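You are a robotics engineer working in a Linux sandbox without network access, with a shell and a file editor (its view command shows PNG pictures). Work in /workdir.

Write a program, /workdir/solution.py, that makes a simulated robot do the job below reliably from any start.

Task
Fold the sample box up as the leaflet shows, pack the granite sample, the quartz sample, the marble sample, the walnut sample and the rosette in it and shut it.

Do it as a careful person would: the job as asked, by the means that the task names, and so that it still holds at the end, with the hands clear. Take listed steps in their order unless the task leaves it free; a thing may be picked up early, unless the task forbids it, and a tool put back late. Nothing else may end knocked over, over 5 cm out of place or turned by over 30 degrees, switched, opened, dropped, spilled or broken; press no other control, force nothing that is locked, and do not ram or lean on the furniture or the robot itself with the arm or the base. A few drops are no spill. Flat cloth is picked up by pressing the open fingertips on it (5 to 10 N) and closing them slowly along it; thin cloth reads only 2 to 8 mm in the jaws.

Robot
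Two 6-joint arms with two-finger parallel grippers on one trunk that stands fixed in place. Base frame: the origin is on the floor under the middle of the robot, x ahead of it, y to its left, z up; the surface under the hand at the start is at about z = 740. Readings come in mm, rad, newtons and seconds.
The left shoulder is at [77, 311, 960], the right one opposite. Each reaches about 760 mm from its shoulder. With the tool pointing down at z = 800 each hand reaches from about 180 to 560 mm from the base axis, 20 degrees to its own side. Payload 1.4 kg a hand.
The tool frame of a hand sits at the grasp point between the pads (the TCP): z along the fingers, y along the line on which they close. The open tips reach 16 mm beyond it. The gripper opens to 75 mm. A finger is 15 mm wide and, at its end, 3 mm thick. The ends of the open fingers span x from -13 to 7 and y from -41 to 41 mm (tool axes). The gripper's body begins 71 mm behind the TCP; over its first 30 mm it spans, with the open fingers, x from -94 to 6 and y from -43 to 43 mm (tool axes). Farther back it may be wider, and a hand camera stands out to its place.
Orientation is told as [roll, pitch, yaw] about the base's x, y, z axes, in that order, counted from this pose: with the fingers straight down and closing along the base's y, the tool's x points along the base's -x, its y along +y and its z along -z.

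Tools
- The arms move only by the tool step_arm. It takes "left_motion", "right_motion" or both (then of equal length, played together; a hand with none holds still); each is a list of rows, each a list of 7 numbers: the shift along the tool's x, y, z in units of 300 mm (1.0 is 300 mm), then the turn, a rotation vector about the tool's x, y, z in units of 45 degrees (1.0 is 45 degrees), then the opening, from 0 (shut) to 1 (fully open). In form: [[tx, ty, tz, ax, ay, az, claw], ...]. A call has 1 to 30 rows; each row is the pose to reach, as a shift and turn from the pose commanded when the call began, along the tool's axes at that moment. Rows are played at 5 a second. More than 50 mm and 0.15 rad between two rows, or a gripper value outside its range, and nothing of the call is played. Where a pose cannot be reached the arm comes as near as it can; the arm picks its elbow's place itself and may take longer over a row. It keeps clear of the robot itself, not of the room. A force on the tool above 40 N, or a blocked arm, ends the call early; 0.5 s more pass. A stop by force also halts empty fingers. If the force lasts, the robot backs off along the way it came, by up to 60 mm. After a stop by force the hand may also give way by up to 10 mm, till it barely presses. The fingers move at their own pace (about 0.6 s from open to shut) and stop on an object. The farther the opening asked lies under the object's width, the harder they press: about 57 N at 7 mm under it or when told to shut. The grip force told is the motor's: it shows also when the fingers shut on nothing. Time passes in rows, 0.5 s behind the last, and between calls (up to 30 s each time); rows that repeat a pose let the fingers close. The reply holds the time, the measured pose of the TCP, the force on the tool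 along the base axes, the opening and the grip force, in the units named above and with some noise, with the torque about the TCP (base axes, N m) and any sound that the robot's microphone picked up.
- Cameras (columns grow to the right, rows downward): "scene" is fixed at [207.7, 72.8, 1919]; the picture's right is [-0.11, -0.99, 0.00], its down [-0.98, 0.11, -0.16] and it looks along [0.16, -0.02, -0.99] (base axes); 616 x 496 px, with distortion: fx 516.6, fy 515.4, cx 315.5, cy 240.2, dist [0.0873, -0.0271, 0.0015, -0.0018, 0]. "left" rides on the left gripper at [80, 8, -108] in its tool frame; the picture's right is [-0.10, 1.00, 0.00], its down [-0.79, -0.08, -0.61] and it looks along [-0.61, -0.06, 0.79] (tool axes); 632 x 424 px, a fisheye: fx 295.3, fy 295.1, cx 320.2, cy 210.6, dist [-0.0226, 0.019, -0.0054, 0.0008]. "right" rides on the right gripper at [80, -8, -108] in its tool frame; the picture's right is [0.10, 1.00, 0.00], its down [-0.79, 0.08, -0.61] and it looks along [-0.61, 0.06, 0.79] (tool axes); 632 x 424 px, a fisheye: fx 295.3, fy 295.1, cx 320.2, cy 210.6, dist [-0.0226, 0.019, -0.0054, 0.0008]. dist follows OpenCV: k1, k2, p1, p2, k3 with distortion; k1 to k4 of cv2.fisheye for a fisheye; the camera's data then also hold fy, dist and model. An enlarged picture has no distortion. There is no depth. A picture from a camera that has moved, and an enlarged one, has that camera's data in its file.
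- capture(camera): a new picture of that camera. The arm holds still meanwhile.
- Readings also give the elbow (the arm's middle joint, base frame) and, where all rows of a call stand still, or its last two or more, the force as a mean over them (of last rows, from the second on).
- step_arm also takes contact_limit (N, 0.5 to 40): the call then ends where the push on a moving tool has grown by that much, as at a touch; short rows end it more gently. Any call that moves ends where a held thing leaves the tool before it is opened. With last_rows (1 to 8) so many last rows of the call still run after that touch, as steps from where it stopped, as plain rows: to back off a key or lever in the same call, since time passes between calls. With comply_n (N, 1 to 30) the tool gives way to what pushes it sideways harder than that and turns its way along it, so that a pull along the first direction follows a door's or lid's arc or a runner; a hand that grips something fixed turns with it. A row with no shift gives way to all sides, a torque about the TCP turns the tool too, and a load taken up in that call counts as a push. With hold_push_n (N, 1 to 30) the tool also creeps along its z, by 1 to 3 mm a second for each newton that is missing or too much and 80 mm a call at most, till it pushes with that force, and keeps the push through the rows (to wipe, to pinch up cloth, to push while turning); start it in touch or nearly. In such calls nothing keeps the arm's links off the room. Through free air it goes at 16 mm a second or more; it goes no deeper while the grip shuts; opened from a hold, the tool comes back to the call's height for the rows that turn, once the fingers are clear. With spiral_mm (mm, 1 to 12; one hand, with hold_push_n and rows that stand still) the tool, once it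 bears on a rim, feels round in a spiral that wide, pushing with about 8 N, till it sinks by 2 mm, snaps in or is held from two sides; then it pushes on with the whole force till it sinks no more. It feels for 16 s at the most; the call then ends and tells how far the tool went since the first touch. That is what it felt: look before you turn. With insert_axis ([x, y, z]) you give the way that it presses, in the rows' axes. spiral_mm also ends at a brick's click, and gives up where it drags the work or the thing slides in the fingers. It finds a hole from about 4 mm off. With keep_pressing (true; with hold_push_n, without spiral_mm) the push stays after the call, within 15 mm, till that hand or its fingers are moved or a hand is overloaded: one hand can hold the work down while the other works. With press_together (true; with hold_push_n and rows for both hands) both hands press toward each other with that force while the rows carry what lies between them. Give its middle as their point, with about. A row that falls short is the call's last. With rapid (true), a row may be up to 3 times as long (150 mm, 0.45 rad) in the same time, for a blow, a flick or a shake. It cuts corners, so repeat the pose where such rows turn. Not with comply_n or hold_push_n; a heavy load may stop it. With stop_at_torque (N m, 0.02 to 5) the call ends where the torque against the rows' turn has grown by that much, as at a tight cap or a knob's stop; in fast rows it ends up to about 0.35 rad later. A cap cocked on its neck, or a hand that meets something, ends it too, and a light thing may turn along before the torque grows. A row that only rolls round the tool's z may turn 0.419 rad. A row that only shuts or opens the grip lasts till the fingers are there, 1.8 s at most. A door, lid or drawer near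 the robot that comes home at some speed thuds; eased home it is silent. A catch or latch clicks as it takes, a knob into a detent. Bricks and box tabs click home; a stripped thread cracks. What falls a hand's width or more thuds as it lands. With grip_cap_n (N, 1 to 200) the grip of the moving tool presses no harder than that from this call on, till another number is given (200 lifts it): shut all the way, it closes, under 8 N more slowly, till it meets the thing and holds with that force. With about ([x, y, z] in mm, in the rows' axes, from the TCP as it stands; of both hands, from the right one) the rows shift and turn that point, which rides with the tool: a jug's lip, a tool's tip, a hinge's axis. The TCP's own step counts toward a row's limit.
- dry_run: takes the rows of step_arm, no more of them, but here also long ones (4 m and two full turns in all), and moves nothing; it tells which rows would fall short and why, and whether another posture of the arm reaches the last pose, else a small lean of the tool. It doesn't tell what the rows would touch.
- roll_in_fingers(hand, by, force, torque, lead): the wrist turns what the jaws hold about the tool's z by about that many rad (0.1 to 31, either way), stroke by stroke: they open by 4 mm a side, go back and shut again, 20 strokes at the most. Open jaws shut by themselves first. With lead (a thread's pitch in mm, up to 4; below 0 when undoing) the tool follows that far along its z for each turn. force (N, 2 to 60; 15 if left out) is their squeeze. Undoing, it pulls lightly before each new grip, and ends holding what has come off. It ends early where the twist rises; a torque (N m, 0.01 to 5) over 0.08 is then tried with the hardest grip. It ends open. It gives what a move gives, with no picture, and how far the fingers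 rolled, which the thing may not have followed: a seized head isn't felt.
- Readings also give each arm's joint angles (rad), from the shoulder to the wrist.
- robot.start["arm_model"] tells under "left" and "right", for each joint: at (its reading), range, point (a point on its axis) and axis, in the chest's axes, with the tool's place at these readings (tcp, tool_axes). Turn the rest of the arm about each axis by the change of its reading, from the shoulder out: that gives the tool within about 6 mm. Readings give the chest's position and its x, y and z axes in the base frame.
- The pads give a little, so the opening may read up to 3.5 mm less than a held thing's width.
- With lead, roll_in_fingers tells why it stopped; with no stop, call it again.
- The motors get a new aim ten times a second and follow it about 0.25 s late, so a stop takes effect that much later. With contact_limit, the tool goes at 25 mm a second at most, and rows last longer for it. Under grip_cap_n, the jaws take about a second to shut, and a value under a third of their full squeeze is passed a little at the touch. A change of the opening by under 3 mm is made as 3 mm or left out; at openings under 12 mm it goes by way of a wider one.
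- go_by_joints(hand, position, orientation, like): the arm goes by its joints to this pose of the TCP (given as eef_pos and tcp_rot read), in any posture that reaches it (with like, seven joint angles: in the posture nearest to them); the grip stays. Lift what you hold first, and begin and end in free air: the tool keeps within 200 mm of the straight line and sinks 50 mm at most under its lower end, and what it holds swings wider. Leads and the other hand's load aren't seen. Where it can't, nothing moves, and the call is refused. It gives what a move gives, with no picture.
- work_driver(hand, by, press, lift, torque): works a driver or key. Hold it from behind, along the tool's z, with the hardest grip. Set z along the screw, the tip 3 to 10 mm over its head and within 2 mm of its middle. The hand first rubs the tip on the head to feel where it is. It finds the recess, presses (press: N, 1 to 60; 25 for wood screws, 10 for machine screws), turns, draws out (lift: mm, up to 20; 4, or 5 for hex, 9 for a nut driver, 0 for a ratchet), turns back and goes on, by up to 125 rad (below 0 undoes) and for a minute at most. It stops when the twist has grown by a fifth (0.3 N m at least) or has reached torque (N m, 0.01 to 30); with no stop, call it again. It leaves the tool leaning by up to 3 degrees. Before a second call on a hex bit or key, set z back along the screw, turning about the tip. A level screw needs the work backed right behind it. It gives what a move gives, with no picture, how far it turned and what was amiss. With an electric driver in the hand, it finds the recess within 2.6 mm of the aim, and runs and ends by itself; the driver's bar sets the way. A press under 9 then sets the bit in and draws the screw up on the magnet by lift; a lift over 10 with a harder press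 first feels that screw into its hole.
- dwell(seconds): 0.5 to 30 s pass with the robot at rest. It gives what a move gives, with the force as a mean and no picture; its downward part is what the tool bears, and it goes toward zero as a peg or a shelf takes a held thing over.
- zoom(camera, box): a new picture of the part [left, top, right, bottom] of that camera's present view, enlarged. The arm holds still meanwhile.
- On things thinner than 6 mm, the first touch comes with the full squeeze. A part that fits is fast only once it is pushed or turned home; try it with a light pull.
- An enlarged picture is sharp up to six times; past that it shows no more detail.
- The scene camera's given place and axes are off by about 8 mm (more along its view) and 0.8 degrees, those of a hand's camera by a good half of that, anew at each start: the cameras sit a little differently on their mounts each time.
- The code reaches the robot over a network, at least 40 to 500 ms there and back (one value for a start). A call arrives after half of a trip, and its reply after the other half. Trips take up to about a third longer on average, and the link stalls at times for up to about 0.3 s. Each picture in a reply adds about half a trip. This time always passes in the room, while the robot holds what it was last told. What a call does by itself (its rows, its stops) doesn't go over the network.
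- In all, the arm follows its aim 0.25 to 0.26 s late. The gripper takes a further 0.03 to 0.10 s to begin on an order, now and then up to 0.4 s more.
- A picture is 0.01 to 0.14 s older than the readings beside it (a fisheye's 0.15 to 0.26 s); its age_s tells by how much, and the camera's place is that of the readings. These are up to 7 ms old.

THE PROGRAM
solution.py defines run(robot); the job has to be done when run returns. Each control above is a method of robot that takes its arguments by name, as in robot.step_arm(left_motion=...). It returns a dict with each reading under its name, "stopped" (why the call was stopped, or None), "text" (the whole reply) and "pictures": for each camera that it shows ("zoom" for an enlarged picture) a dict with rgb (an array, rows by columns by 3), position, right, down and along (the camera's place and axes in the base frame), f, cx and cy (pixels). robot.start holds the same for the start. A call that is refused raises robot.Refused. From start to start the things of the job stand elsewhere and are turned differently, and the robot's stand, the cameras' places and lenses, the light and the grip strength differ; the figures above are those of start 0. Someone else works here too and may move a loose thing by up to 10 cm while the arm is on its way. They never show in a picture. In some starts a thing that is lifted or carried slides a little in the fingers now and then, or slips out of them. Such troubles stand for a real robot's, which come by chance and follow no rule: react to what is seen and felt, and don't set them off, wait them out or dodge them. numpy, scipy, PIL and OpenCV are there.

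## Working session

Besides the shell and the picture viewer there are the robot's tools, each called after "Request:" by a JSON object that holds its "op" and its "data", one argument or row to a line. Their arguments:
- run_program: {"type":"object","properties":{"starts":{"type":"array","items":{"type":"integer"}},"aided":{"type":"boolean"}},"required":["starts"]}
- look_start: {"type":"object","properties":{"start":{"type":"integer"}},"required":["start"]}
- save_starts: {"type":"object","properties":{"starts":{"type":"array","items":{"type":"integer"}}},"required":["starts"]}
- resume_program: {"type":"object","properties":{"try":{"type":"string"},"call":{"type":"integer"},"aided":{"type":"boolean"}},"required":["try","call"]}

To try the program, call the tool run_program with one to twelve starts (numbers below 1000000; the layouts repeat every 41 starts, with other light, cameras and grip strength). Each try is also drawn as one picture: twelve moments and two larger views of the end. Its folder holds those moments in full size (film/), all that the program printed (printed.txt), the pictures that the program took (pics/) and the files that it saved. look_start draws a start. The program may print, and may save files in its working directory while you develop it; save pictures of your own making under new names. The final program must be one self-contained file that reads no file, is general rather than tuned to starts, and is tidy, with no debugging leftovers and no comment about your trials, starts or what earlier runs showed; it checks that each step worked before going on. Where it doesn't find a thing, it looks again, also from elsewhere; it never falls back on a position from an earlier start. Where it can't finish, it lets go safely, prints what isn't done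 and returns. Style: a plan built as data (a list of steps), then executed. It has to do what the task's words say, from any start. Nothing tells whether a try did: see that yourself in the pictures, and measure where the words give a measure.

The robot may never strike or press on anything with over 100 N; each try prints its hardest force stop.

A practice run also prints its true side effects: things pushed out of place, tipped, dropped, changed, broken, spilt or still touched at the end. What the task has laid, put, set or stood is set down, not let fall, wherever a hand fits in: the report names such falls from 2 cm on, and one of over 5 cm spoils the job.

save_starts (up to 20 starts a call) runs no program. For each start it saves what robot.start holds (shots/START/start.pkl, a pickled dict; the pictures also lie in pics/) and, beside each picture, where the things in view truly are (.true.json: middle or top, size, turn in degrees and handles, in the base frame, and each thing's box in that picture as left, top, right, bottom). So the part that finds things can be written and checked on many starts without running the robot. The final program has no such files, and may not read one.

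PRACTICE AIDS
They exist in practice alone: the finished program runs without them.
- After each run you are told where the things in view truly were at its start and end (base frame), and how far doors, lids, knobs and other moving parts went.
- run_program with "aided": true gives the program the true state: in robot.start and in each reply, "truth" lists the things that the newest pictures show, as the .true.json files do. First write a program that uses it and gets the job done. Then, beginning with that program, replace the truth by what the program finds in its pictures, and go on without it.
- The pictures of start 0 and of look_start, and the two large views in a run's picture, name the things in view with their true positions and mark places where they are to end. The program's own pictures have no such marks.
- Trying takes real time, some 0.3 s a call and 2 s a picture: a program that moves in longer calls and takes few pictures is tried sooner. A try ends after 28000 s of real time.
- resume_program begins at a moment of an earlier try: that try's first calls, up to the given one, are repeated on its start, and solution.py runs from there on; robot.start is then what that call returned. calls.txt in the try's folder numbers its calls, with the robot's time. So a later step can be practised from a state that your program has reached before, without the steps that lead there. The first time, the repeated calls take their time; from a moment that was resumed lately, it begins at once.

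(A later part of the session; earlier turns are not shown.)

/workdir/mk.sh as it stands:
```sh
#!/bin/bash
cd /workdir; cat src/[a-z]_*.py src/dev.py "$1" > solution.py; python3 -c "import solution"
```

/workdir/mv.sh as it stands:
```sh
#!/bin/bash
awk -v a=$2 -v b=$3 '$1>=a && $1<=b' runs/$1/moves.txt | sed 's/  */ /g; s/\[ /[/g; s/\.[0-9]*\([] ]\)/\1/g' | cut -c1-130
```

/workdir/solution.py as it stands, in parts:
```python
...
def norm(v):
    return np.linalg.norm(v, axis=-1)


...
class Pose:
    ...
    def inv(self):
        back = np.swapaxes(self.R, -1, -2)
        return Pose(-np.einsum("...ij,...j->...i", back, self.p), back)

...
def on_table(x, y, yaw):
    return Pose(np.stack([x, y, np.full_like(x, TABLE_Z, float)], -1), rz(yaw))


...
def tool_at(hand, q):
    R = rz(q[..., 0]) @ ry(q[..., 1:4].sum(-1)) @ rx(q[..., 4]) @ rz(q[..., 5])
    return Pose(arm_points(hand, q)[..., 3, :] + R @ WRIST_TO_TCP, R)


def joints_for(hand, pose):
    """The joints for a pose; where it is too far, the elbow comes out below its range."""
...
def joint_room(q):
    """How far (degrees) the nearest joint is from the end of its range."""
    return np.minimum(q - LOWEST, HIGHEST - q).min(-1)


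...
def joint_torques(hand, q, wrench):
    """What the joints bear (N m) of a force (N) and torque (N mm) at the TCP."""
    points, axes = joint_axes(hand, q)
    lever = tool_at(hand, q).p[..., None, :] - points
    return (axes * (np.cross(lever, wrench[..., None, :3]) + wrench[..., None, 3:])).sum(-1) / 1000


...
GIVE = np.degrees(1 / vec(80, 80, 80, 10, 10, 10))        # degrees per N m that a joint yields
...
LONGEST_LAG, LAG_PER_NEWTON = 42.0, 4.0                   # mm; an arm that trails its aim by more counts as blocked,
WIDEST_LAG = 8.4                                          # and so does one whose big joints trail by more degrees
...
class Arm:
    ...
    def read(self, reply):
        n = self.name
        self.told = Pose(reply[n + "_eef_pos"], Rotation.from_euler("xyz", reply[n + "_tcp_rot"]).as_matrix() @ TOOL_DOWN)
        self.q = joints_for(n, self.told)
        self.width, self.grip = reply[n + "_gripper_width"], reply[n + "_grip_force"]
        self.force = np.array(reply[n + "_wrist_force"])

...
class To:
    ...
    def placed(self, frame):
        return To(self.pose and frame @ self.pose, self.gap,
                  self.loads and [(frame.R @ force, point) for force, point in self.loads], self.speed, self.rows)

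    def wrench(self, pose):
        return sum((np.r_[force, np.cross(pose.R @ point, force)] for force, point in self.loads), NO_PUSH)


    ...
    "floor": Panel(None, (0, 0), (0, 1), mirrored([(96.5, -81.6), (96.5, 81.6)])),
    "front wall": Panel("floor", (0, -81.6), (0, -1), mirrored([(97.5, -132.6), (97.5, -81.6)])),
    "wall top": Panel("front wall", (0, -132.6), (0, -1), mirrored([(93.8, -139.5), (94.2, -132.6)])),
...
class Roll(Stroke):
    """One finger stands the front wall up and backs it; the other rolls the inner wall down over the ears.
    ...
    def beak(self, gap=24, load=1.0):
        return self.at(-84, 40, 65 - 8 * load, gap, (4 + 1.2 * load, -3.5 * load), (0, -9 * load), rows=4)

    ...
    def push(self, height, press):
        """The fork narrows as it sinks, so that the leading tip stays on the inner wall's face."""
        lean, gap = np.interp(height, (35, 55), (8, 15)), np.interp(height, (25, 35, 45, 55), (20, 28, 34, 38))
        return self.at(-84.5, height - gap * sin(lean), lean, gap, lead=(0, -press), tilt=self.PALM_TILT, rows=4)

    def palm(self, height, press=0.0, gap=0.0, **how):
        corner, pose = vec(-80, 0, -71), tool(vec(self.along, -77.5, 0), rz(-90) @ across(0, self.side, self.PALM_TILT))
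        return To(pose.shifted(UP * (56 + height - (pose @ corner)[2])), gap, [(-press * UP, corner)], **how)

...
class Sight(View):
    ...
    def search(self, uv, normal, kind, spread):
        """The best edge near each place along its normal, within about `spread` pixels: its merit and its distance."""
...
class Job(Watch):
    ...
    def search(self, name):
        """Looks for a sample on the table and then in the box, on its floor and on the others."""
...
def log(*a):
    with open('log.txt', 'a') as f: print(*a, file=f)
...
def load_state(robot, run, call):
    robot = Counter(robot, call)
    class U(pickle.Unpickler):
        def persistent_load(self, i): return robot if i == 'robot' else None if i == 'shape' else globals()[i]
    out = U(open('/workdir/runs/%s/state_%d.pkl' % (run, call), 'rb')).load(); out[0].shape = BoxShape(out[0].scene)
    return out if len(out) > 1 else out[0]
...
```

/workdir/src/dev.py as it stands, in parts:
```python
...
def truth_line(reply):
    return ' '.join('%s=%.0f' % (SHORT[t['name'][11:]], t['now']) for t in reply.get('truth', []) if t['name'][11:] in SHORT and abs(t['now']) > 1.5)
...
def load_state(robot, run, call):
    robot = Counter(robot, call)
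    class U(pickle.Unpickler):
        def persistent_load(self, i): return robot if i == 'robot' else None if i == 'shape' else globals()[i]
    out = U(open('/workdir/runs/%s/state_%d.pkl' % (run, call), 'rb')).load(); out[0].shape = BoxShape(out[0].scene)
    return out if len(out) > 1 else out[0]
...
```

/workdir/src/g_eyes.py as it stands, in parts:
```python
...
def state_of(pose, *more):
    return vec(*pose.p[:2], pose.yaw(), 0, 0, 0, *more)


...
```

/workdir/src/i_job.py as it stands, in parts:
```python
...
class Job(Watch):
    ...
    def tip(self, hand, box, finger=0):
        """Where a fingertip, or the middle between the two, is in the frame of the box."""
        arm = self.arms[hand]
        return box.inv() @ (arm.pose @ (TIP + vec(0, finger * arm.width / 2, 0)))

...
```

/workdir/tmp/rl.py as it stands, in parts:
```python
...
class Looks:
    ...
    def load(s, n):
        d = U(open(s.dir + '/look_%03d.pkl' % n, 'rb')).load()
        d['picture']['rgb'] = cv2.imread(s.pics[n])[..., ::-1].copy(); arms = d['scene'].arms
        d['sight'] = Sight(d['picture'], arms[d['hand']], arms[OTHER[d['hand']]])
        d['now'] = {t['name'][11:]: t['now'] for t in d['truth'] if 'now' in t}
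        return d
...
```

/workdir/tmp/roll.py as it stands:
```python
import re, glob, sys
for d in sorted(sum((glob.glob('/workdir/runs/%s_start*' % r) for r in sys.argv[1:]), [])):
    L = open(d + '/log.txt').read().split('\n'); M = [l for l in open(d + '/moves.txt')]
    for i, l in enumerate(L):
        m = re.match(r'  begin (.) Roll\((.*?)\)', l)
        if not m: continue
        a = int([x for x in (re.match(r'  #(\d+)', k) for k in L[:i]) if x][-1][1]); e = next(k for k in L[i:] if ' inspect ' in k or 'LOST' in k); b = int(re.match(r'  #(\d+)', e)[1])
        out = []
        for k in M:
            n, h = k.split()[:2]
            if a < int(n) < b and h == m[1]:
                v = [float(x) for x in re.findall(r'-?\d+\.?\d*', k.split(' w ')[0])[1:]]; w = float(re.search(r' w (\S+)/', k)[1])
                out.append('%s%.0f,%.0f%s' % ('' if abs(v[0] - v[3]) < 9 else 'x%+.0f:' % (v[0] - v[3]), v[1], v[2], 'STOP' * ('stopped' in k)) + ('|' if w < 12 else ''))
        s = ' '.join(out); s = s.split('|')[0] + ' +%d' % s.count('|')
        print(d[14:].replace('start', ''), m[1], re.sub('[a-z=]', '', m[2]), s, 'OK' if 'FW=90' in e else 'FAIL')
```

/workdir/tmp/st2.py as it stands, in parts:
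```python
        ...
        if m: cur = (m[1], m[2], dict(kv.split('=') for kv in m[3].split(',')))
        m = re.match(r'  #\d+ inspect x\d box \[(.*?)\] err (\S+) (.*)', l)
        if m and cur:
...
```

```bash
cd /workdir && cat > tmp/roll2.py <<'E'
import re, glob, sys
sys.path.insert(0, '/workdir')
from solution import *
def lag(hand, to, box):
    to = to.placed(box); push = to.wrench(to.pose); q = joints_for(hand, to.pose); give = GIVE * joint_torques(hand, q, push)
    d = tool_at(hand, q + give).p - tool_at(hand, q).p
    excess = norm(d) - LAG_PER_NEWTON * norm(push[:3]); k = max(1, excess / LONGEST_LAG, np.abs(give[:3]).max() / WIDEST_LAG)
    return '%3.0f/%.2f/r%2.0f' % (norm(d), 1 / k, joint_room(q + give / k)), give, box.R.T @ d
for d in sorted(sum((glob.glob('/workdir/runs/%s_start*' % r) for r in sys.argv[1:]), [])):
    L = open(d + '/log.txt').read().split('\n')
    for i, l in enumerate(L):
        m = re.match(r'  begin (.) Roll\((.*?)\)', l)
        if not m: continue
        b = [x for x in (re.search(r'inspect x\d box \[(.*?)\]', k) for k in L[:i]) if x][-1][1]; box = on_table(*map(float, b.split()))
        j = next(j for j in range(i, len(L)) if ' inspect ' in L[j] or 'LOST' in L[j]); e = L[j]; mid = ' '.join(L[i:j])
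        c = dict(kv.split('=') for kv in m[2].split(',')); side = int(c['side']); r = Roll({'front wall': 36}, side, side * float(c['alon']), float(c['tilt'])); h = 'left' if m[1] == 'l' else 'right'
        e2 = re.search(r'box \[(.*?)\]', e); sh = box.inv() @ on_table(*map(float, e2[1].split())) if e2 else box
        a, p, q = lag(h, r.beak(24, .8), box), lag(h, r.push(45, 30), box), lag(h, r.palm(0, 30), box)
        print(d[14:].replace('start', ''), m[1], '%2d %3s %3s' % (side, c['alon'], c['tilt']), b.replace('.', ''), '| beak', a[0], 'push', p[0], p[2].round(), 'palm', q[0], '| shift', sh.p[:2].round(), 'B' * mid.count('blocked') + 'H' * mid.count('held thing') + 'c' * mid.count('click'), 'OK' if 'FW=90' in e else 'FAIL')
E
python3 tmp/roll2.py 101 102 109 | sed 's/  */ /g; s/\.\([] ]\)/\1/g'
```

```text
101_42 l -1 -58 12 400 -180 -154 | beak 70/1.00/r15 push 198/0.54/r24 [ 59 -128 -138] palm 129/0.81/r22 | shift [-5 6] cc OK
101_44 l 1 42 -12 409 -54 -162 | beak 34/1.00/r45 push 122/0.99/r34 [ -27 -50 -107] palm 94/0.87/r19 | shift [-3 8] cc FAIL
101_44 l 1 42 0 414 -61 -162 | beak 39/1.00/r36 push 124/0.97/r30 [ -27 -52 -110] palm 97/0.86/r16 | shift [0 4] FAIL
101_44 l 1 42 -12 416 -64 -161 | beak 35/1.00/r46 push 126/0.96/r30 [ -26 -54 -111] palm 98/0.85/r16 | shift [-1 3] FAIL
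101_44 l 1 42 0 417 -65 -160 | beak 40/1.00/r36 push 126/0.96/r31 [ -26 -55 -111] palm 98/0.85/r17 | shift [ 4 -0] FAIL
101_60 l -1 -58 0 401 -185 -159 | beak 78/1.00/r16 push 209/0.47/r18 [ 72 -136 -142] palm 134/0.81/r18 | shift [-1 -8] BHH FAIL
101_60 l -1 -58 0 399 -177 -160 | beak 77/1.00/r15 push 209/0.47/r16 [ 75 -136 -139] palm 132/0.82/r16 | shift [ 2 -1] cc OK
101_61 l -1 -58 12 413 -155 -151 | beak 68/1.00/r16 push 192/0.59/r25 [ 58 -126 -133] palm 124/0.83/r25 | shift [-2 -7] FAIL
101_61 l -1 -58 0 413 -154 -151 | beak 73/1.00/r20 push 192/0.59/r25 [ 58 -126 -132] palm 124/0.83/r25 | shift [-1 -3] FAIL
101_61 l -1 -58 12 413 -151 -151 | beak 68/1.00/r15 push 191/0.59/r25 [ 58 -126 -131] palm 123/0.83/r25 | shift [-20 -11] FAIL
101_61 l -1 -58 0 425 -132 -152 | beak 73/1.00/r17 push 195/0.56/r21 [ 66 -129 -130] palm 122/0.85/r21 | shift [-8 18] FAIL
101_79 l -1 -58 12 428 -163 -145 | beak 71/1.00/r21 push 188/0.62/r32 [ 47 -119 -138] palm 128/0.79/r12 | shift [-3 -1] cc OK
102_45 l -1 -58 12 420 -135 -144 | beak 67/1.00/r21 push 177/0.73/r32 [ 47 -115 -126] palm 117/0.84/r29 | shift [-2 1] cc OK
102_47 l -1 -58 12 409 -163 -153 | beak 69/1.00/r14 push 196/0.56/r24 [ 61 -128 -135] palm 126/0.82/r23 | shift [-1 -3] cc OK
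102_48 r -1 -58 12 369 -33 22 | beak 31/1.00/r35 push 122/1.00/r27 [ 64 -19 -102] palm 81/0.92/r16 | shift [ 6 10] cc OK
102_50 r -1 -42 0 409 35 -11 | beak 33/1.00/r40 push 118/1.00/r28 [ 32 -38 -107] palm 93/0.87/r14 | shift [ 5 23] cc OK
102_52 r -1 -42 0 417 14 -9 | beak 32/1.00/r43 push 118/1.00/r25 [ 35 -33 -107] palm 93/0.87/r12 | shift [10 3] cc OK
102_64 l -1 -42 12 382 -180 -155 | beak 69/1.00/r17 push 189/0.61/r27 [ 54 -123 -132] palm 123/0.83/r27 | shift [-3 -2] FAIL
102_64 l -1 -58 0 384 -177 -155 | beak 74/1.00/r20 push 193/0.58/r25 [ 59 -126 -133] palm 125/0.83/r25 | shift [ 1 -9] Hcc OK
102_84 l -1 -58 12 407 -168 -149 | beak 70/1.00/r19 push 188/0.62/r29 [ 51 -121 -134] palm 125/0.81/r21 | shift [-2 14] H FAIL
102_84 l -1 -58 12 416 -179 -152 | beak 72/1.00/r16 push 200/0.53/r25 [ 58 -128 -141] palm 132/0.79/r16 | shift [ 2 -1] cc OK
109_46 l 1 58 0 410 -47 -168 | beak 34/1.00/r37 push 118/1.00/r33 [ -30 -42 -105] palm 92/0.88/r18 | shift [ 3 20] cc OK
109_51 l -1 -58 12 399 -175 -153 | beak 70/1.00/r16 push 194/0.57/r25 [ 57 -126 -136] palm 127/0.81/r24 | shift [-1 -7] cc OK
109_53 l -1 -58 12 415 -174 -150 | beak 71/1.00/r18 push 194/0.57/r28 [ 54 -125 -139] palm 130/0.80/r17 | shift [-2 -5] Hcc OK
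109_54 l -1 -42 0 427 -166 -158 | beak 77/1.00/r15 push 209/0.47/r17 [ 73 -136 -141] palm 133/0.81/r17 | shift [ 1 -2] OK
109_55 l -1 -42 -12 437 -194 -161 | beak 86/1.00/r18 push 224/0.40/r14 [ 81 -142 -154] palm 146/0.77/r12 | shift [ 1 40] B FAIL
109_55 l -1 -58 12 419 -163 -150 | beak 70/1.00/r17 push 194/0.57/r26 [ 56 -126 -136] palm 128/0.81/r22 | shift [-2 2] FAIL
109_55 l -1 -58 12 422 -164 -151 | beak 70/1.00/r16 push 197/0.55/r25 [ 58 -128 -138] palm 129/0.81/r22 | shift [-1 -3] FAIL
109_55 l -1 -58 12 421 -161 -151 | beak 70/1.00/r16 push 196/0.55/r25 [ 59 -128 -137] palm 128/0.81/r24 | shift [ 3 19] B FAIL
109_56 l -1 -58 0 429 -176 -155 | beak 79/1.00/r17 push 210/0.47/r20 [ 68 -135 -146] palm 137/0.79/r17 | shift [2 2] cc OK
109_57 l 1 42 -12 407 -46 -162 | beak 33/1.00/r44 push 119/1.00/r36 [ -28 -49 -105] palm 92/0.88/r20 | shift [-11 4] cc OK
109_58 l -1 -58 12 431 -148 -149 | beak 69/1.00/r16 push 194/0.57/r25 [ 57 -126 -135] palm 126/0.82/r25 | shift [-2 -2] cc OK
109_62 l 1 42 -12 390 -39 -164 | beak 31/1.00/r43 push 114/1.00/r39 [ -30 -45 -100] palm 86/0.91/r24 | shift [-5 23] cc OK
109_63 l -1 -42 -12 427 -198 -160 | beak 84/1.00/r19 push 219/0.42/r17 [ 75 -139 -152] palm 144/0.77/r11 | shift [-1 -5] BBH FAIL
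109_63 l -1 -42 -12 426 -193 -159 | beak 82/1.00/r20 push 216/0.44/r18 [ 72 -138 -150] palm 141/0.78/r14 | shift [ 2 -5] Hcc OK
109_67 r -1 -58 0 418 57 -12 | beak 36/1.00/r39 push 122/0.99/r27 [ 29 -44 -110] palm 96/0.85/r13 | shift [15 17] Hcc OK
109_74 r -1 -42 -12 408 60 -18 | beak 34/1.00/r45 push 123/0.98/r33 [ 27 -52 -108] palm 95/0.87/r18 | shift [3 8] cc OK
```

```bash
cd /workdir && python3 tmp/roll.py 102 109 | grep -v " l -1" | cut -c1-260; ./mv.sh 109_start74 548 570 | cut -c1-100;  ./mv.sh 109_start46 478 502 | cut -c1-100
```

```text
102_48 r -1,-58,12,37 -71,73 -71,72 -78,57 -76,56 -75,54 -74,52 -75,52 -76,52 -61,52 -63,46 -69,31 -72,25 -74,23 +6 OK
102_50 r -1,-42,0,38 -73,71 -71,69 -78,56 -76,55 -76,53 -75,52 -76,52 -65,50 -68,46 -72,34 -80,23 -82,22 +8 OK
102_52 r -1,-42,0,28 -73,77 -73,74 -72,74 -71,74 -76,59 -76,55 -76,54 -75,53 -76,53 -64,54 -64,50 -66,45 x+10:-72,28 x+11:-81,20 +7 OK
109_46 l 1,58,0,36 -71,71 -70,69 -77,55 -75,53 -75,52 -74,51 -76,51 -63,50 -65,46 -69,34 -72,26 -74,26 -76,24 -80,22 +4 OK
109_57 l 1,42,-12,37 -71,72 -69,72 -74,56 -75,52 -75,51 -72,49 -75,49 -60,51 -62,45 -67,30 -74,19 -76,18 +6 OK
109_62 l 1,42,-12,40 -71,72 -70,69 -77,56 -75,54 -75,53 -73,52 -76,51 -63,53 -63,50 -64,46 -66,37 -71,30 -73,30 -74,27 -77,24 +6 OK
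109_67 r -1,-58,0,30 -73,72 -73,68 -70,66 -75,57 -74,55 -73,54 -73,53 -75,53 -77,53 -64,53 -66,50 -67,41 -65,46STOP x+14:-70,16 x+30:-83,4 +9 OK
109_74 r -1,-42,-12,36 -72,71 -71,69 -77,56 -75,55 -74,53 -73,52 -76,52 -64,52 -64,47 -66,37 -69,29 -77,21 +7 OK
548 l tip [-93 28 30] goal [-93 25 32] F [-1 -1 8] w 2.7/0 g 24 
549 r tip [-40 -63 52 ] goal [-42 -65 47] F [1 -0 10] w 49.0/48 g 2 
550 l tip [-107 27 89] goal [-107 25 91] F [-1 -0 -2] w 44.1/44 g 0 
552 l tip [-72 103 98 ] goal [-68 106 100 ] F [2 2 -2] w 0.0/0 g 38 
553 r tip [-38 -63 47] goal [-42 -66 50] F [-0 -0 14] w 39.1/38 g 5 
555 r tip [-37 -66 37] goal [-42 -67 42 ] F [1 1 22] w 35.3/34 g 8 
557 r tip [-38 -68 29] goal [-42 -72 29] F [0 1 24] w 28.1/25 g 20 
559 r tip [-40 -77 20] goal [-42 -77 16] F [2 2 23] w 9.9/0 g 47 
560 r tip [-40 -78 20] goal [-42 -77 16] F [-0 -0 23] w 9.1/0 g 40 
561 r tip [-40 -77 19] goal [-42 -77 16] F [0 1 26] w 9.9/0 g 10 
563 r tip [-40 -77 18] goal [-42 -77 16] F [1 2 26] w 9.1/0 g 50 
564 r tip [-40 -77 18] goal [-42 -77 16] F [-0 1 25] w 9.5/0 g 8 
566 r tip [-40 -78 17] goal [-42 -77 16] F [1 2 25] w 9.1/0 g 50 
567 r tip [-40 -78 17] goal [-42 -77 16] F [1 2 25] w 9.9/0 g 8 
569 l tip [-123 148 113] goal [-123 149 111] F [3 3 -2 ] w 0.0/0 g 39 
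570 r tip [-42 -81 94] goal [-42 -81 96] F [3 3 -0] w 70.3/70 g 0 
478 r tip [93 26 34] goal [93 25 32] F [3 0 0] w 2.5/0 g 42 
479 r tip [108 23 91] goal [107 25 91] F [-5 -1 -1] w 43.9/44 g 0 
481 r tip [-91 -0 30 ] goal [-93 -4 32] F [-0 2 7 ] w 2.5/0 g 48 
482 l tip [57 -63 49] goal [58 -65 47] F [1 -2 8] w 49.4/48 g 2 
483 r tip [-107 -2 92] goal [-108 -4 92 ] F [9 2 -0] w 43.9/44 g 0 
485 r tip [76 106 94] goal [68 110 99] F [0 2 -2] w 0.0/0 g 35 
486 l tip [52 -65 45] goal [58 -66 50] F [0 -0 14] w 39.0/38 g 7 
488 l tip [52 -68 33] goal [58 -68 39] F [0 -1 22] w 34.4/33 g 11 
490 l tip [55 -71 26] goal [58 -77 16] F [2 -3 24] w 27.1/0 g 41 
491 l tip [55 -74 25] goal [57 -77 16] F [0 -2 25] w 22.5/0 g 41 
492 l tip [57 -76 23] goal [58 -77 16] F [-1 -0 28] w 21.0/0 g 8 
494 l tip [57 -79 22] goal [57 -77 16] F [2 -2 28] w 10.0/0 g 47 
495 l tip [57 -79 22] goal [58 -77 16] F [0 -1 27] w 10.3/0 g 8 
497 l tip [57 -79 20] goal [57 -77 16] F [0 -1 27] w 9.3/0 g 51 
498 l tip [57 -79 20] goal [58 -77 16] F [1 -2 27] w 9.9/0 g 8 
500 r tip [122 153 107] goal [123 154 108] F [-2 1 -0] w 0.0/0 g 35 
501 l tip [57 -81 96 ] goal [58 -81 96] F [-5 5 -0] w 69.5/70 g 0 
```

```bash
cd /workdir && for f in runs/1[01]*_start*/log.txt; do awk -v f=$f '/begin|carry/ {b=$0} /held thing/ {split(f,a,"/"); print a[2], substr(b,1,40), substr($0,5,52)}' $f; done | sed 's/  */ /g'; sed -n '/def latch/,/^$/p' old/src_102/i_job.py | head -20
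```

```text
100_start61 begin l Roll(side=-1,alon=-58,tilt=0,r <492 step_arm ['l'] 6 rows: stopped in row 6 (left h
101_start60 begin l Roll(side=-1,alon=-58,tilt=0,r <583 step_arm ['l'] 6 rows: stopped in row 6 (left h
101_start60 begin l Roll(side=-1,alon=-58,tilt=0,r <589 step_arm ['l'] 12 rows: stopped in row 12 (left
102_start48 begin r Roll(side=-1,alon=-58,tilt=12, <578 step_arm ['l'] 4 rows: stopped in row 4 (left h
102_start48 carry r Pinch 89 [371. -24. 21.] -> [ <641 step_arm ['l'] 12 rows: stopped in row 8 (left 
102_start50 begin r Bend(top=124,widt=44,side=-1,t <304 step_arm ['r'] 30 rows: stopped in row 12 (righ
102_start50 carry l Pinch 89 [416. 52. -12.] -> [ <600 step_arm ['l'] 4 rows: stopped in row 4 (left h
102_start64 begin l Roll(side=-1,alon=-58,tilt=0,r <616 step_arm ['l'] 6 rows: stopped in row 4 (left h
102_start64 carry r Pinch 89 [ 379. -169. -157.] - <702 step_arm ['l'] 4 rows: stopped in row 4 (left h
102_start84 begin l Roll(side=-1,alon=-58,tilt=12, <485 step_arm ['l'] 4 rows: stopped in row 4 (left h
109_start53 begin r Bend(top=124,widt=43,side=-1,t <245 step_arm ['r'] 30 rows: stopped in row 10 (righ
109_start53 begin l Roll(side=-1,alon=-58,tilt=12, <489 step_arm ['l'] 6 rows: stopped in row 6 (left h
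109_start56 begin r Bend(top=124,widt=44,side=-1,t <318 step_arm ['r'] 30 rows: stopped in row 12 (righ
109_start56 begin r Bend(top=124,widt=44,side=-1,t <327 step_arm ['r'] 30 rows: stopped in row 10 (righ
109_start63 begin l Roll(side=-1,alon=-42,tilt=-12 <560 step_arm ['l'] 6 rows: stopped in row 6 (left h
109_start63 begin l Roll(side=-1,alon=-42,tilt=-12 <665 step_arm ['l'] 6 rows: stopped in row 6 (left h
109_start67 begin r Roll(side=-1,alon=-58,tilt=0,r <560 step_arm ['r'] 6 rows: stopped in row 6 (right 
109_start74 begin r Bend(top=124,widt=43,side=1,ti <288 step_arm ['r'] 30 rows: stopped in row 30 (righ
109_start74 carry r Pinch 89 [ 445. 33. -107.] - <709 step_arm ['l'] 4 rows: stopped in row 4 (left h
    def latch(self, hand, roll):
        """Pushes the inner wall down and presses on its top till both tabs have clicked."""
        height, self.body.heard = 60, ""
        for press in (16, 24, 24) + (30,) * 11:
            self.play(hand, [roll.push(height - 5, press), To(rows=2)])
            self.body.wait(1)
            height = self.tip(hand, self.scene.box, -roll.side)[2]
            if height < 35:
                break
        self.play(hand, [roll.palm(0, 22, rows=6)])
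        for _ in range(16):
            self.play(hand, [To(rows=1)])
            self.play(hand, [roll.palm(0, 30)], cap=7)
            self.body.wait(3.5)
            if self.body.heard.count("click") > 1:
                break
```

```bash
cd /workdir && ./mv.sh 109_start54 515 535 | cut -c1-100; ./mv.sh 109_start54 566 574 | cut -c1-100; echo; ./mv.sh 109_start56 556 600 | cut -c1-100 | awk 'NR<12 || NR>24'; python3 tmp/roll.py 109 | cut -c1-230 | grep " l -1"
```

```text
515 l tip [-42 -64 48] goal [-42 -67 44] F [1 -1 13] w 37.5/36 g 6 
517 l tip [-41 -64 47] goal [-42 -67 43] F [1 -1 14] w 36.0/35 g 8 
519 l tip [-41 -65 45] goal [-42 -67 42] F [1 -1 14] w 35.4/34 g 6 
521 l tip [-41 -67 37] goal [-42 -68 40] F [0 -0 11] w 34.5/33 g 1 
523 l tip [-41 -69 32] goal [-42 -71 31] F [0 0 16] w 28.2/27 g 14 
525 l tip [-41 -76 26] goal [-42 -77 16] F [2 -2 25] w 17.1/0 g 32 
526 l tip [-41 -79 26 ] goal [-41 -77 16] F [1 -1 26] w 9.3/0 g 38 
527 l tip [-41 -79 25] goal [-42 -77 16] F [2 -0 26] w 9.9/0 g 10 
529 l tip [-41 -80 24] goal [-41 -77 16] F [1 1 25] w 8.1/0 g 51 
530 l tip [-41 -80 24] goal [-42 -77 16] F [2 1 27] w 9.0/0 g 10 
532 l tip [-41 -80 24] goal [-41 -77 16] F [2 -1 24] w 8.1/0 g 51 
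533 l tip [-41 -80 24] goal [-42 -77 16] F [2 0 26] w 8.7/0 g 8 
535 l tip [-41 -79 24] goal [-41 -77 16] F [2 1 25] w 8.1/0 g 51 
566 l tip [-42 -80 23] goal [-42 -77 16] F [1 2 25] w 9.3/0 g 8 
568 l tip [-42 -80 23] goal [-41 -77 16] F [1 -1 25] w 8.7/0 g 51 
569 l tip [-43 -80 23] goal [-42 -77 16] F [2 -0 25] w 9.3/0 g 8 
571 l tip [-43 -79 23] goal [-41 -77 16] F [0 1 26] w 8.7/0 g 51 
572 l tip [-43 -80 23] goal [-42 -77 16] F [1 0 24] w 9.3/0 g 8 
574 r tip [122 154 110] goal [123 152 109] F [-1 1 -0] w 0.0/0 g 39 

557 l tip [-63 -64 48] goal [-58 -67 45] F [0 -1 13] w 36.8/36 g 5 
559 l tip [-62 -64 46] goal [-58 -67 43] F [-0 0 13] w 36.4/35 g 4 
561 l tip [-62 -67 39] goal [-58 -68 40] F [0 -1 13] w 33.4/33 g 2 
563 l tip [-62 -68 32] goal [-58 -70 32] F [0 0 16 ] w 29.2/28 g 14 
565 l tip [-63 -73 27 ] goal [-58 -77 16] F [1 -2 23] w 18.8/0 g 43 
566 l tip [-64 -76 27] goal [-58 -77 16] F [0 -3 24] w 9.0/0 g 47 
567 l tip [-64 -78 25] goal [-58 -77 16] F [0 -1 25] w 10.0/0 g 7 
569 l tip [-64 -78 25] goal [-58 -77 16] F [0 1 25] w 8.2/0 g 57 
570 l tip [-64 -78 25] goal [-58 -77 16] F [0 1 26] w 8.8/0 g 9 
572 l tip [-64 -78 25] goal [-58 -77 16] F [1 0 26] w 8.2/0 g 56 
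573 l tip [-64 -78 25] goal [-58 -77 16] F [0 -2 25] w 8.8/0 g 9 
594 l tip [-65 -78 23] goal [-58 -77 16] F [1 0 24] w 9.4/0 g 9 
596 l tip [-65 -78 23] goal [-58 -77 16] F [0 -2 25] w 8.8/0 g 57 
597 l tip [-65 -78 23] goal [-58 -77 16] F [1 1 26 ] w 9.4/0 g 9 
599 r tip [121 153 108 ] goal [123 153 109] F [-4 3 -1] w 0.0/0 g 44 
600 l tip [-66 -81 97] goal [-58 -81 96] F [-2 8 -0] w 70.2/70 g 0 
109_51 l -1,-58,12,36 -70,74 -69,71 -75,56 -75,56 -74,54 -73,52 -77,52 -61,52 -61,49 -61,46 -64,38 -68,31 -79,23 +7 OK
109_53 l -1,-58,12,38 -72,74 -72,72 -71,70 -76,55 -77,53 -76,51 -76,49 -62,50 -61,46 -64,44 -68,34STOP -77,23 -84,15 +5 OK
109_54 l -1,-42,0,37 -71,74 -71,71 -78,58 -76,56 -76,54 -77,52 -63,49 -63,51 -64,50 -65,49 -65,47 -66,46 -68,38 -70,33 -77,26 -80,26 +32 OK
109_55 l -1,-42,-12,35 -73,71 -71,69 -76,56 -76,52 -75,51 -72,59STOP -155,76 +0 FAIL
109_55 l -1,-58,12,47 -71,77 -69,77 -71,70 -68,69 -70,66 -70,64 -77,65 -150,107 +0 FAIL
109_55 l -1,-58,12,47 -70,77 -69,77 -69,76 -67,75 -65,72 -66,70 -76,70 -152,105 +0 FAIL
109_55 l -1,-58,12,41 -69,78 -68,78 -69,76 -67,74 -66,72 -67,70 -70,82STOP -164,85 +0 FAIL
109_56 l -1,-58,0,36 x-9:-72,73 -71,70 -71,68 x-10:-76,56 -75,54 -75,52 -74,50 -76,50 -62,53 -63,52 -64,50 -64,49 -64,46 -67,40 -68,33 -74,27 -77,27 +22 OK
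109_58 l -1,-58,12,35 -71,70 -71,66 -71,66 -76,55 -74,54 -74,53 -73,50 -76,50 -60,51 -61,48 -62,45 -67,34 -77,25 -80,24 +16 OK
109_63 l -1,-42,-12,39 -74,71 -73,69 -70,66 -76,56 -76,55 -75,52 -74,50 -78,50 -63,50 -64,51 -65,49 -65,48 -66,45 -68,38 -66,47STOP -64,39STOP -63,35STOP -78,20 +33 FAIL
109_63 l -1,-42,-12,53 -73,70 -72,68 -70,68 -76,54 -75,50 -75,48 -74,47 -77,47 x+11:-65,42 x+11:-62,44 x+11:-67,36 -68,32STOP x+9:-77,20 +7 OK
```

```bash
cd /workdir && ./mv.sh 109_start55 455 466 | cut -c1-100; echo; ./mv.sh 109_start55 514 526 | cut -c1-100; echo;  ./mv.sh 109_start55 545 556 | cut -c1-100; ls runs/109_start55/pics | sed -n '/^4[4-9]\|^5/p' | grep png | tr '\n' ' '; ls runs/109_start55/look_[45]*
```

```text
455 r tip [4 22 -4] goal [-10 17 4] F [1 -0 27 ] w 0.0/0 g 42 
458 l tip [-42 -72 70] goal [-42 -69 73] F [1 -9 2] w 75.1/75 g 1 
459 l tip [-42 -71 69] goal [-42 -69 71] F [-0 -5 0] w 71.0/70 g 1 
460 l tip [-42 -75 56] goal [-42 -78 50] F [-0 -2 1] w 24.6/24 g 0 
461 l tip [-41 -76 52] goal [-42 -78 50] F [-0 -3 1] w 24.6/24 g 1 
462 l tip [-40 -75 50] goal [-42 -78 50] F [-0 -3 4] w 24.8/24 g 2 
463 l tip [-46 -72 58] goal [-46 -72 58] F [-0 0 0] w 24.6/24 g 0 stopped in row 4 (left hand): the 
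464 l tip [-34 -155 75] goal [-42 -153 84] F [0 -1 -6] w 74.8/75 g 0 
465 r tip [6 22 79] goal [-5 20 90] F [-0 0 -3] w 0.0/0 g 43 

516 l tip [-58 -71 76] goal [-58 -69 73] F [0 -5 -1] w 75.1/75 g 0 
517 l tip [-58 -69 76] goal [-58 -69 71] F [0 -5 1] w 70.5/70 g 1 
518 l tip [-59 -70 70] goal [-58 -78 50] F [-0 -2 3] w 23.8/24 g 0 
519 l tip [-58 -67 69] goal [-58 -78 50] F [-0 -1 -0] w 23.5/24 g 0 
520 l tip [-58 -70 65] goal [-58 -78 50] F [0 -1 7] w 23.2/24 g 0 
521 l tip [-59 -69 64] goal [-58 -77 50] F [0 -2 7 ] w 23.2/24 g 0 
522 l tip [-60 -77 64] goal [-58 -84 50] F [-0 -0 9] w 23.2/24 g 0 
523 l tip [-58 -150 106] goal [-58 -149 100] F [-1 2 -3 ] w 75.1/75 g 0 
524 r tip [-3 21 91] goal [-5 20 90] F [-0 -0 -1] w 0.0/0 g 42 

545 l tip [-57 -70 77 ] goal [-58 -69 73] F [0 -4 1] w 75.1/75 g 1 
546 l tip [-58 -68 77] goal [-58 -69 71] F [-0 -4 0] w 71.3/70 g 1 
547 l tip [-60 -68 76] goal [-58 -78 50] F [1 -1 3] w 23.5/24 g 0 
548 l tip [-58 -66 75 ] goal [-58 -78 50] F [0 -3 1] w 23.2/24 g 0 
549 l tip [-59 -65 72] goal [-58 -78 50] F [1 -3 7] w 23.0/24 g 0 
550 l tip [-57 -66 69] goal [-58 -77 50] F [1 -2 7] w 23.0/24 g 0 
551 l tip [-59 -76 70] goal [-58 -87 50] F [-0 -0 8] w 23.0/24 g 0 
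552 l tip [-59 -151 105] goal [-58 -151 101] F [-1 4 -5] w 75.1/75 g 0 
553 r tip [-7 25 93] goal [-5 20 90] F [0 -0 -3] w 0.0/0 g 42 
440_left.png 445_right.png 454_right.png 458_left.png 464_right.png 472_right.png 475_right.png 481_right.png 484_left.png 488_right.png 496_right.png 499_right.png 505_right.png 507_right.png 513_left.png 530_left.png 533_left.png 537_right.png 540_right.png 543_right.png 547_left.png 550_left.png 557_right.png 561_right.png 566_right.png 568_right.png 573_left.png 587_left.png 591_right.png 595_left.png 598_right.png runs/109_start55/look_401.pkl
runs/109_start55/look_404.pkl
runs/109_start55/look_410.pkl
runs/109_start55/look_418.pkl
runs/109_start55/look_420.pkl
runs/109_start55/look_426.pkl
runs/109_start55/look_429.pkl
runs/109_start55/look_433.pkl
runs/109_start55/look_441.pkl
runs/109_start55/look_443.pkl
runs/109_start55/look_449.pkl
runs/109_start55/look_451.pkl
runs/109_start55/look_457.pkl
runs/109_start55/look_473.pkl
runs/109_start55/look_476.pkl
runs/109_start55/look_480.pkl
runs/109_start55/look_483.pkl
runs/109_start55/look_486.pkl
runs/109_start55/look_490.pkl
runs/109_start55/look_493.pkl
runs/109_start55/look_499.pkl
runs/109_start55/look_503.pkl
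runs/109_start55/look_508.pkl
runs/109_start55/look_510.pkl
runs/109_start55/look_515.pkl
runs/109_start55/look_528.pkl
runs/109_start55/look_532.pkl
runs/109_start55/look_536.pkl
runs/109_start55/look_539.pkl
runs/109_start55/look_544.pkl
runs/109_start55/look_557.pkl
runs/109_start55/look_563.pkl
runs/109_start55/look_569.pkl
runs/109_start55/look_572.pkl
runs/109_start55/look_577.pkl
runs/109_start55/look_594.pkl
runs/109_start55/look_597.pkl
```

```bash
cd /workdir && sed -n '555,568p' runs/109_start67/calls.txt | cut -c1-120; ls runs/109_start67/look_5[2-9]* runs/109_start67/film; sed -n '/step 23 /,/step 24/p' runs/109_start67/log.txt | cut -c1-120
```

```text
555 1335.3 s step_arm
556 1338.7 s step_arm
557 1340.3 s dwell
558 1342.1 s step_arm
559 1343.7 s dwell
560 1346.0 s step_arm
561 1347.6 s dwell
562 1350.6 s step_arm
563 1352.2 s dwell
564 1354.2 s step_arm
565 1355.0 s step_arm
566 1356.2 s step_arm
567 1360.3 s dwell
568 1361.1 s step_arm
runs/109_start67/look_522.pkl
runs/109_start67/look_528.pkl
runs/109_start67/look_530.pkl
runs/109_start67/look_536.pkl
runs/109_start67/look_586.pkl
runs/109_start67/look_589.pkl
runs/109_start67/look_592.pkl
runs/109_start67/look_599.pkl

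runs/109_start67/film:
00_0s.png
01_42s.png
02_109s.png
03_188s.png
04_307s.png
05_425s.png
06_655s.png
07_932s.png
08_1159s.png
09_1361s.png
10_1673s.png
11_1897s.png
[511 t=-1 cpu=284] step 23 roll the inner wall in
  carry r Pinch 62 [ 397.  -11. -162.] -> [ 337.  -11. -117.]
  #514 glance r ok moved 1,0/-0.5 err -1,-1/0.3
  #519 inspect x1 box [ 339.  -10. -116.] err -1,-1/-0.1
  carry l Pinch 64 [ 337.  -11. -117.] -> [397.  59. -12.]
  #522 glance l ok moved -2,-0/-0.1 err -3,-1/-0.1
  #528 inspect x1 box [418.  57. -12.] err -2,-0/-0.4
  #530 glance l ok moved 1,2/0.7 err -0,2/0.4
  #536 glance r ok moved -1,-0/0.2 err -1,2/0.6
  begin r Roll(side=-1,alon=-58,tilt=0,rest=30) Hold(pres=27)
    <560 step_arm ['r'] 6 rows: stopped in row 6 (right hand): the held thing left the tool; | >
    <576 dwell [] 0 rows: None | heard: click, click>
  #589 inspect x2 box [436.  71. -10.] err 2,2/-0.5 FW=90(90) WT=79(77) IW=100(102) RS=89 RFE=90(90) LS=89(89) LFE=90(90
[589 t=-1 cpu=328] step 24 pack the granite sample
```

```bash
cd /workdir && python3 -c "
import cv2
a=cv2.imread('runs/109_start67/film/09_1361s.png'); print(a.shape); cv2.imwrite('tmp/a.png', cv2.resize(a,None,fx=1.6,fy=1.6,interpolation=cv2.INTER_CUBIC))"
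```

```text
(400, 640, 3)
```

View /workdir/tmp/a.png

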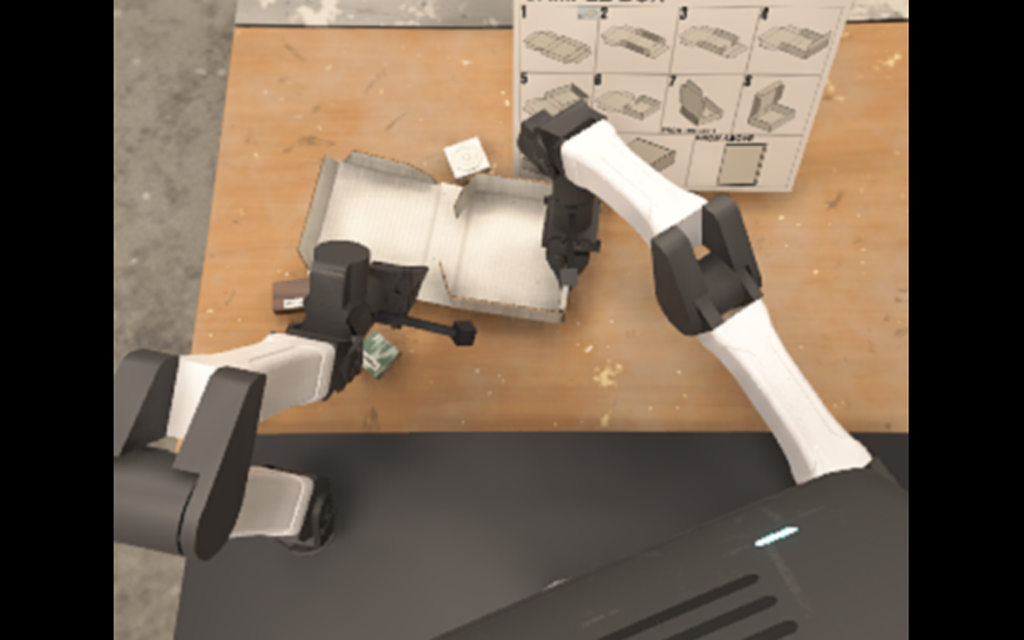

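```bash
cd /workdir && cat > exp/e60.py <<'E'
def run(robot):
    job = load_state(robot, '109_start67', 511); robot = job.body.robot
    class U(pickle.Unpickler):
        def persistent_load(self, i): return robot if i == 'robot' else None if i == 'shape' else globals()[i]
    sc = U(open('/workdir/runs/109_start67/look_536.pkl', 'rb')).load()['scene']; job.scene.box = sc.box
    for a in job.arms.values(): a.read(robot.start)
    for cam in ('scene', 'left'):
        r = robot.capture(camera=cam); print(truth_line(r), [(t['centre'], t['yaw']) for t in r['truth'] if t['name'] == 'sample box'])
    print(state_of(sc.box), job.tip('right', sc.box), job.tip('left', sc.box))
E
./mk.sh exp/e60.py
```

```text
(no output)
```

Request:
{"op": "resume_program", "data": {
  "try": "109_start67",
  "call": 562,
  "aided": true
}}

```text
start 67: the program ran to its end; ended at 1351 s after 2 calls; force stops 1, the hardest at 40 N; side effects: sample box is still touched; sample box front is still touched; sample box inner is still touched; sample box roll is still touched; picture: runs/110_start67/film.png
truly, at the start (base frame, mm): sample box middle [293.0, 23.0, 741.0], turned 171.0 degrees; granite sample middle [268.0, 344.0, 750.0], turned 118.0 degrees; sample box inside top [293.0, 21.0, 743.0], turned 171.0 degrees; quartz sample middle [435.0, 282.0, 750.0], turned 124.0 degrees; marble sample middle [286.0, 257.0, 750.0], turned -134.0 degrees; walnut sample middle [375.0, 373.0, 749.0], turned -84.0 degrees; rosette middle [577.0, 145.0, 750.0], turned 22.0 degrees; sample box back wall middle [276.0, -83.0, 741.0], turned to -0.0 degrees (shut 90.0, open 0.0); sample box right side middle [173.0, 42.0, 741.0], turned to 0.0 degrees (shut 90.0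, open 0.0); sample box right back ear middle [156.0, -63.0, 741.0], turned to 0.0 degrees (shut 90.0, open 0.0); sample box left side middle [414.0, 4.0, 741.0], turned to 0.0 degrees (shut 90.0, open 0.0); sample box front wall middle [310.0, 129.0, 741.0], turned to -0.0 degrees (shut 90.0, open 0.0); sample box left back ear middle [397.0, -102.0, 741.0], turned to 0.0 degrees (shut 90.0, open 0.0); sample box wall top middle [315.0, 157.0, 741.0], turned to -0.0 degrees (shut 90.0, open 0.0); sample box lid middle [260.0, -184.0, 741.0], turned to -0.0 degrees (shut 90.0, open 0.0); sample box right front ear middle [190.0, 148.0, 741.0], turned to -0.0 degrees (shut 90.0, open 0.0)
truly, at the end (base frame, mm): sample box middle [432.0, 61.0, 741.0], turned -11.0 degrees; granite sample middle [268.0, 344.0, 750.0], turned 118.0 degrees; sample box inside top [432.0, 63.0, 743.0], turned -11.0 degrees; marble sample middle [287.0, 258.0, 750.0], turned -130.0 degrees; walnut sample middle [375.0, 373.0, 749.0], turned -84.0 degrees; rosette middle [597.0, 136.0, 750.0], turned 22.0 degrees; sample box left front ear middle [349.0, -3.0, 769.0], turned to 89.5 degrees (shut 90.0, open 0.0); sample box inner wall middle [419.0, -3.0, 776.0], turned to 114.1 degrees (shut 90.0, open 0.0); sample box front wall middle [416.0, -19.0, 767.0], turned to 89.3 degrees (shut 90.0, open 0.0); sample box wall top middle [417.0, -18.0, 795.0], turned to 36.0 degrees (shut 90.0, open 0.0); sample box left back ear middle [378.0, 164.0, 769.0], turned to 64.0 degrees (shut 90.0, open 0.0); sample box left side middle [335.0, 80.0, 767.0], turned to 85.7 degrees (shut 90.0, open 0.0); sample box left lid wing middle [382.0, 279.0, 792.0], turned to 93.1 degrees (shut 90.0, open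 0.0); sample box back wall middle [452.0, 166.0, 747.0], turned to 12.4 degrees (shut 90.0, open 0.0); sample box lid middle [471.0, 263.0, 772.0], turned to 2.2 degrees (shut 90.0, open 0.0); sample box right side middle [529.0, 42.0, 767.0], turned to 85.7 degrees (shut 90.0, open 0.0)
truly, parts that move: sample box back wall turns from 90 (shut) to 0 (open) degrees: -0 at the start, -0.8 to 90.4 on the way, 12.4 at the end; sample box right side turns from 90 (shut) to 0 (open) degrees: 0 at the start, 0 to 121.8 on the way, 85.7 at the end; sample box right back ear turns from 90 (shut) to 0 (open) degrees: 0 at the start, 0 to 125.5 on the way, 69.2 at the end; sample box left side turns from 90 (shut) to 0 (open) degrees: 0 at the start, 0 to 123.2 on the way, 85.7 at the end; sample box front wall turns from 90 (shut) to 0 (open) degrees: -0 at the start, -0.2 to 99.3 on the way, 89.3 at the end; sample box left back ear turns from 90 (shut) to 0 (open) degrees: 0 at the start, 0 to 126.9 on the way, 64 at the end; sample box wall top turns from 90 (shut) to 0 (open) degrees: -0 at the start, -1.1 to 36 on the way, 36 at the end; sample box lid turns from 90 (shut) to 0 (open) degrees: -0 at the start, -2.2 to 3.2 on the way, 2.2 at the end
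LFE=90 IW=114 FW=89 WT=34 LBE=64 LS=86 RFE=90 LW=93 BW=12 [([432.0, 63.0, 741.0], -13.0)]
LFE=90 IW=114 FW=89 WT=35 LBE=64 LS=86 RFE=90 LW=93 BW=12 [([432.0, 61.0, 741.0], -11.0)]
[419.5  58.5 -11.3   0.    0.    0. ] [-44.  -69.8  15.7] [-64.9 110.5  99. ]
```

Request:
{"op": "resume_program", "data": {
  "try": "109_start67",
  "call": 553,
  "aided": true
}}

```text
start 67: the program ran to its end; ended at 1327 s after 2 calls; force stops 1, the hardest at 40 N; side effects: sample box inner is still touched; picture: runs/111_start67/film.png
truly, at the start (base frame, mm): sample box middle [293.0, 23.0, 741.0], turned 171.0 degrees; granite sample middle [268.0, 344.0, 750.0], turned 118.0 degrees; sample box inside top [293.0, 21.0, 743.0], turned 171.0 degrees; quartz sample middle [435.0, 282.0, 750.0], turned 124.0 degrees; marble sample middle [286.0, 257.0, 750.0], turned -134.0 degrees; walnut sample middle [375.0, 373.0, 749.0], turned -84.0 degrees; rosette middle [577.0, 145.0, 750.0], turned 22.0 degrees; sample box back wall middle [276.0, -83.0, 741.0], turned to -0.0 degrees (shut 90.0, open 0.0); sample box right side middle [173.0, 42.0, 741.0], turned to 0.0 degrees (shut 90.0, open 0.0); sample box right back ear middle [156.0, -63.0, 741.0], turned to 0.0 degrees (shut 90.0, open 0.0); sample box left side middle [414.0, 4.0, 741.0], turned to 0.0 degrees (shut 90.0, open 0.0); sample box front wall middle [310.0, 129.0, 741.0], turned to -0.0 degrees (shut 90.0, open 0.0); sample box left back ear middle [397.0, -102.0, 741.0], turned to 0.0 degrees (shut 90.0, open 0.0); sample box wall top middle [315.0, 157.0, 741.0], turned to -0.0 degrees (shut 90.0, open 0.0); sample box lid middle [260.0, -184.0, 741.0], turned to -0.0 degrees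 (shut 90.0, open 0.0); sample box right front ear middle [190.0, 148.0, 741.0], turned to -0.0 degrees (shut 90.0, open 0.0)
truly, at the end (base frame, mm): sample box middle [428.0, 64.0, 741.0], turned -11.0 degrees; granite sample middle [268.0, 344.0, 750.0], turned 118.0 degrees; sample box inside top [428.0, 66.0, 743.0], turned -11.0 degrees; marble sample middle [287.0, 258.0, 750.0], turned -130.0 degrees; walnut sample middle [375.0, 373.0, 749.0], turned -84.0 degrees; rosette middle [581.0, 144.0, 750.0], turned 20.0 degrees; sample box left front ear middle [340.0, 2.0, 773.0], turned to 89.9 degrees (shut 90.0, open 0.0); sample box wall top middle [412.0, -16.0, 796.0], turned to 4.4 degrees (shut 90.0, open 0.0); sample box inner wall middle [417.0, 9.0, 803.0], turned to 77.0 degrees (shut 90.0, open 0.0); sample box front wall middle [412.0, -16.0, 767.0], turned to 89.9 degrees (shut 90.0, open 0.0); sample box left back ear middle [370.0, 168.0, 772.0], turned to 64.0 degrees (shut 90.0, open 0.0); sample box left side middle [327.0, 84.0, 767.0], turned to 77.3 degrees (shut 90.0, open 0.0); sample box back wall middle [448.0, 169.0, 746.0], turned to 10.0 degrees (shut 90.0, open 0.0); sample box left lid wing middle [377.0, 283.0, 788.0], turned to 89.2 degrees (shut 90.0, open 0.0); sample box right side middle [529.0, 44.0, 766.0], turned to 74.9 degrees (shut 90.0, open 0.0); sample box right back ear middle [521.0, 135.0, 773.0], turned to 69.2 degrees (shut 90.0, open 0.0)
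truly, parts that move: sample box back wall turns from 90 (shut) to 0 (open) degrees: -0 at the start, -0.8 to 90.4 on the way, 10 at the end; sample box right side turns from 90 (shut) to 0 (open) degrees: 0 at the start, 0 to 121.8 on the way, 74.9 at the end; sample box right back ear turns from 90 (shut) to 0 (open) degrees: 0 at the start, 0 to 125.5 on the way, 69.2 at the end; sample box left side turns from 90 (shut) to 0 (open) degrees: 0 at the start, 0 to 123.2 on the way, 77.3 at the end; sample box front wall turns from 90 (shut) to 0 (open) degrees: -0 at the start, -0.2 to 99.3 on the way, 89.9 at the end; sample box left back ear turns from 90 (shut) to 0 (open) degrees: 0 at the start, 0 to 126.9 on the way, 64 at the end; sample box wall top turns from 90 (shut) to 0 (open) degrees: -0 at the start, -1.1 to 10.9 on the way, 4.4 at the end; sample box lid turns from 90 (shut) to 0 (open) degrees: -0 at the start, -2.2 to 0.2 on the way, -0.6 at the end
LFE=90 WT=4 IW=76 FW=90 LBE=64 LS=77 RFE=100 BW=10 LW=89 [([428.0, 64.0, 741.0], -11.0)]
LFE=90 WT=4 IW=77 FW=90 LBE=64 LS=77 RFE=100 BW=10 LW=89 [([428.0, 64.0, 741.0], -11.0)]
[419.5  58.5 -11.3   0.    0.    0. ] [-57.1 -63.8  50.8] [-104.9   55.9   87.5]
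```

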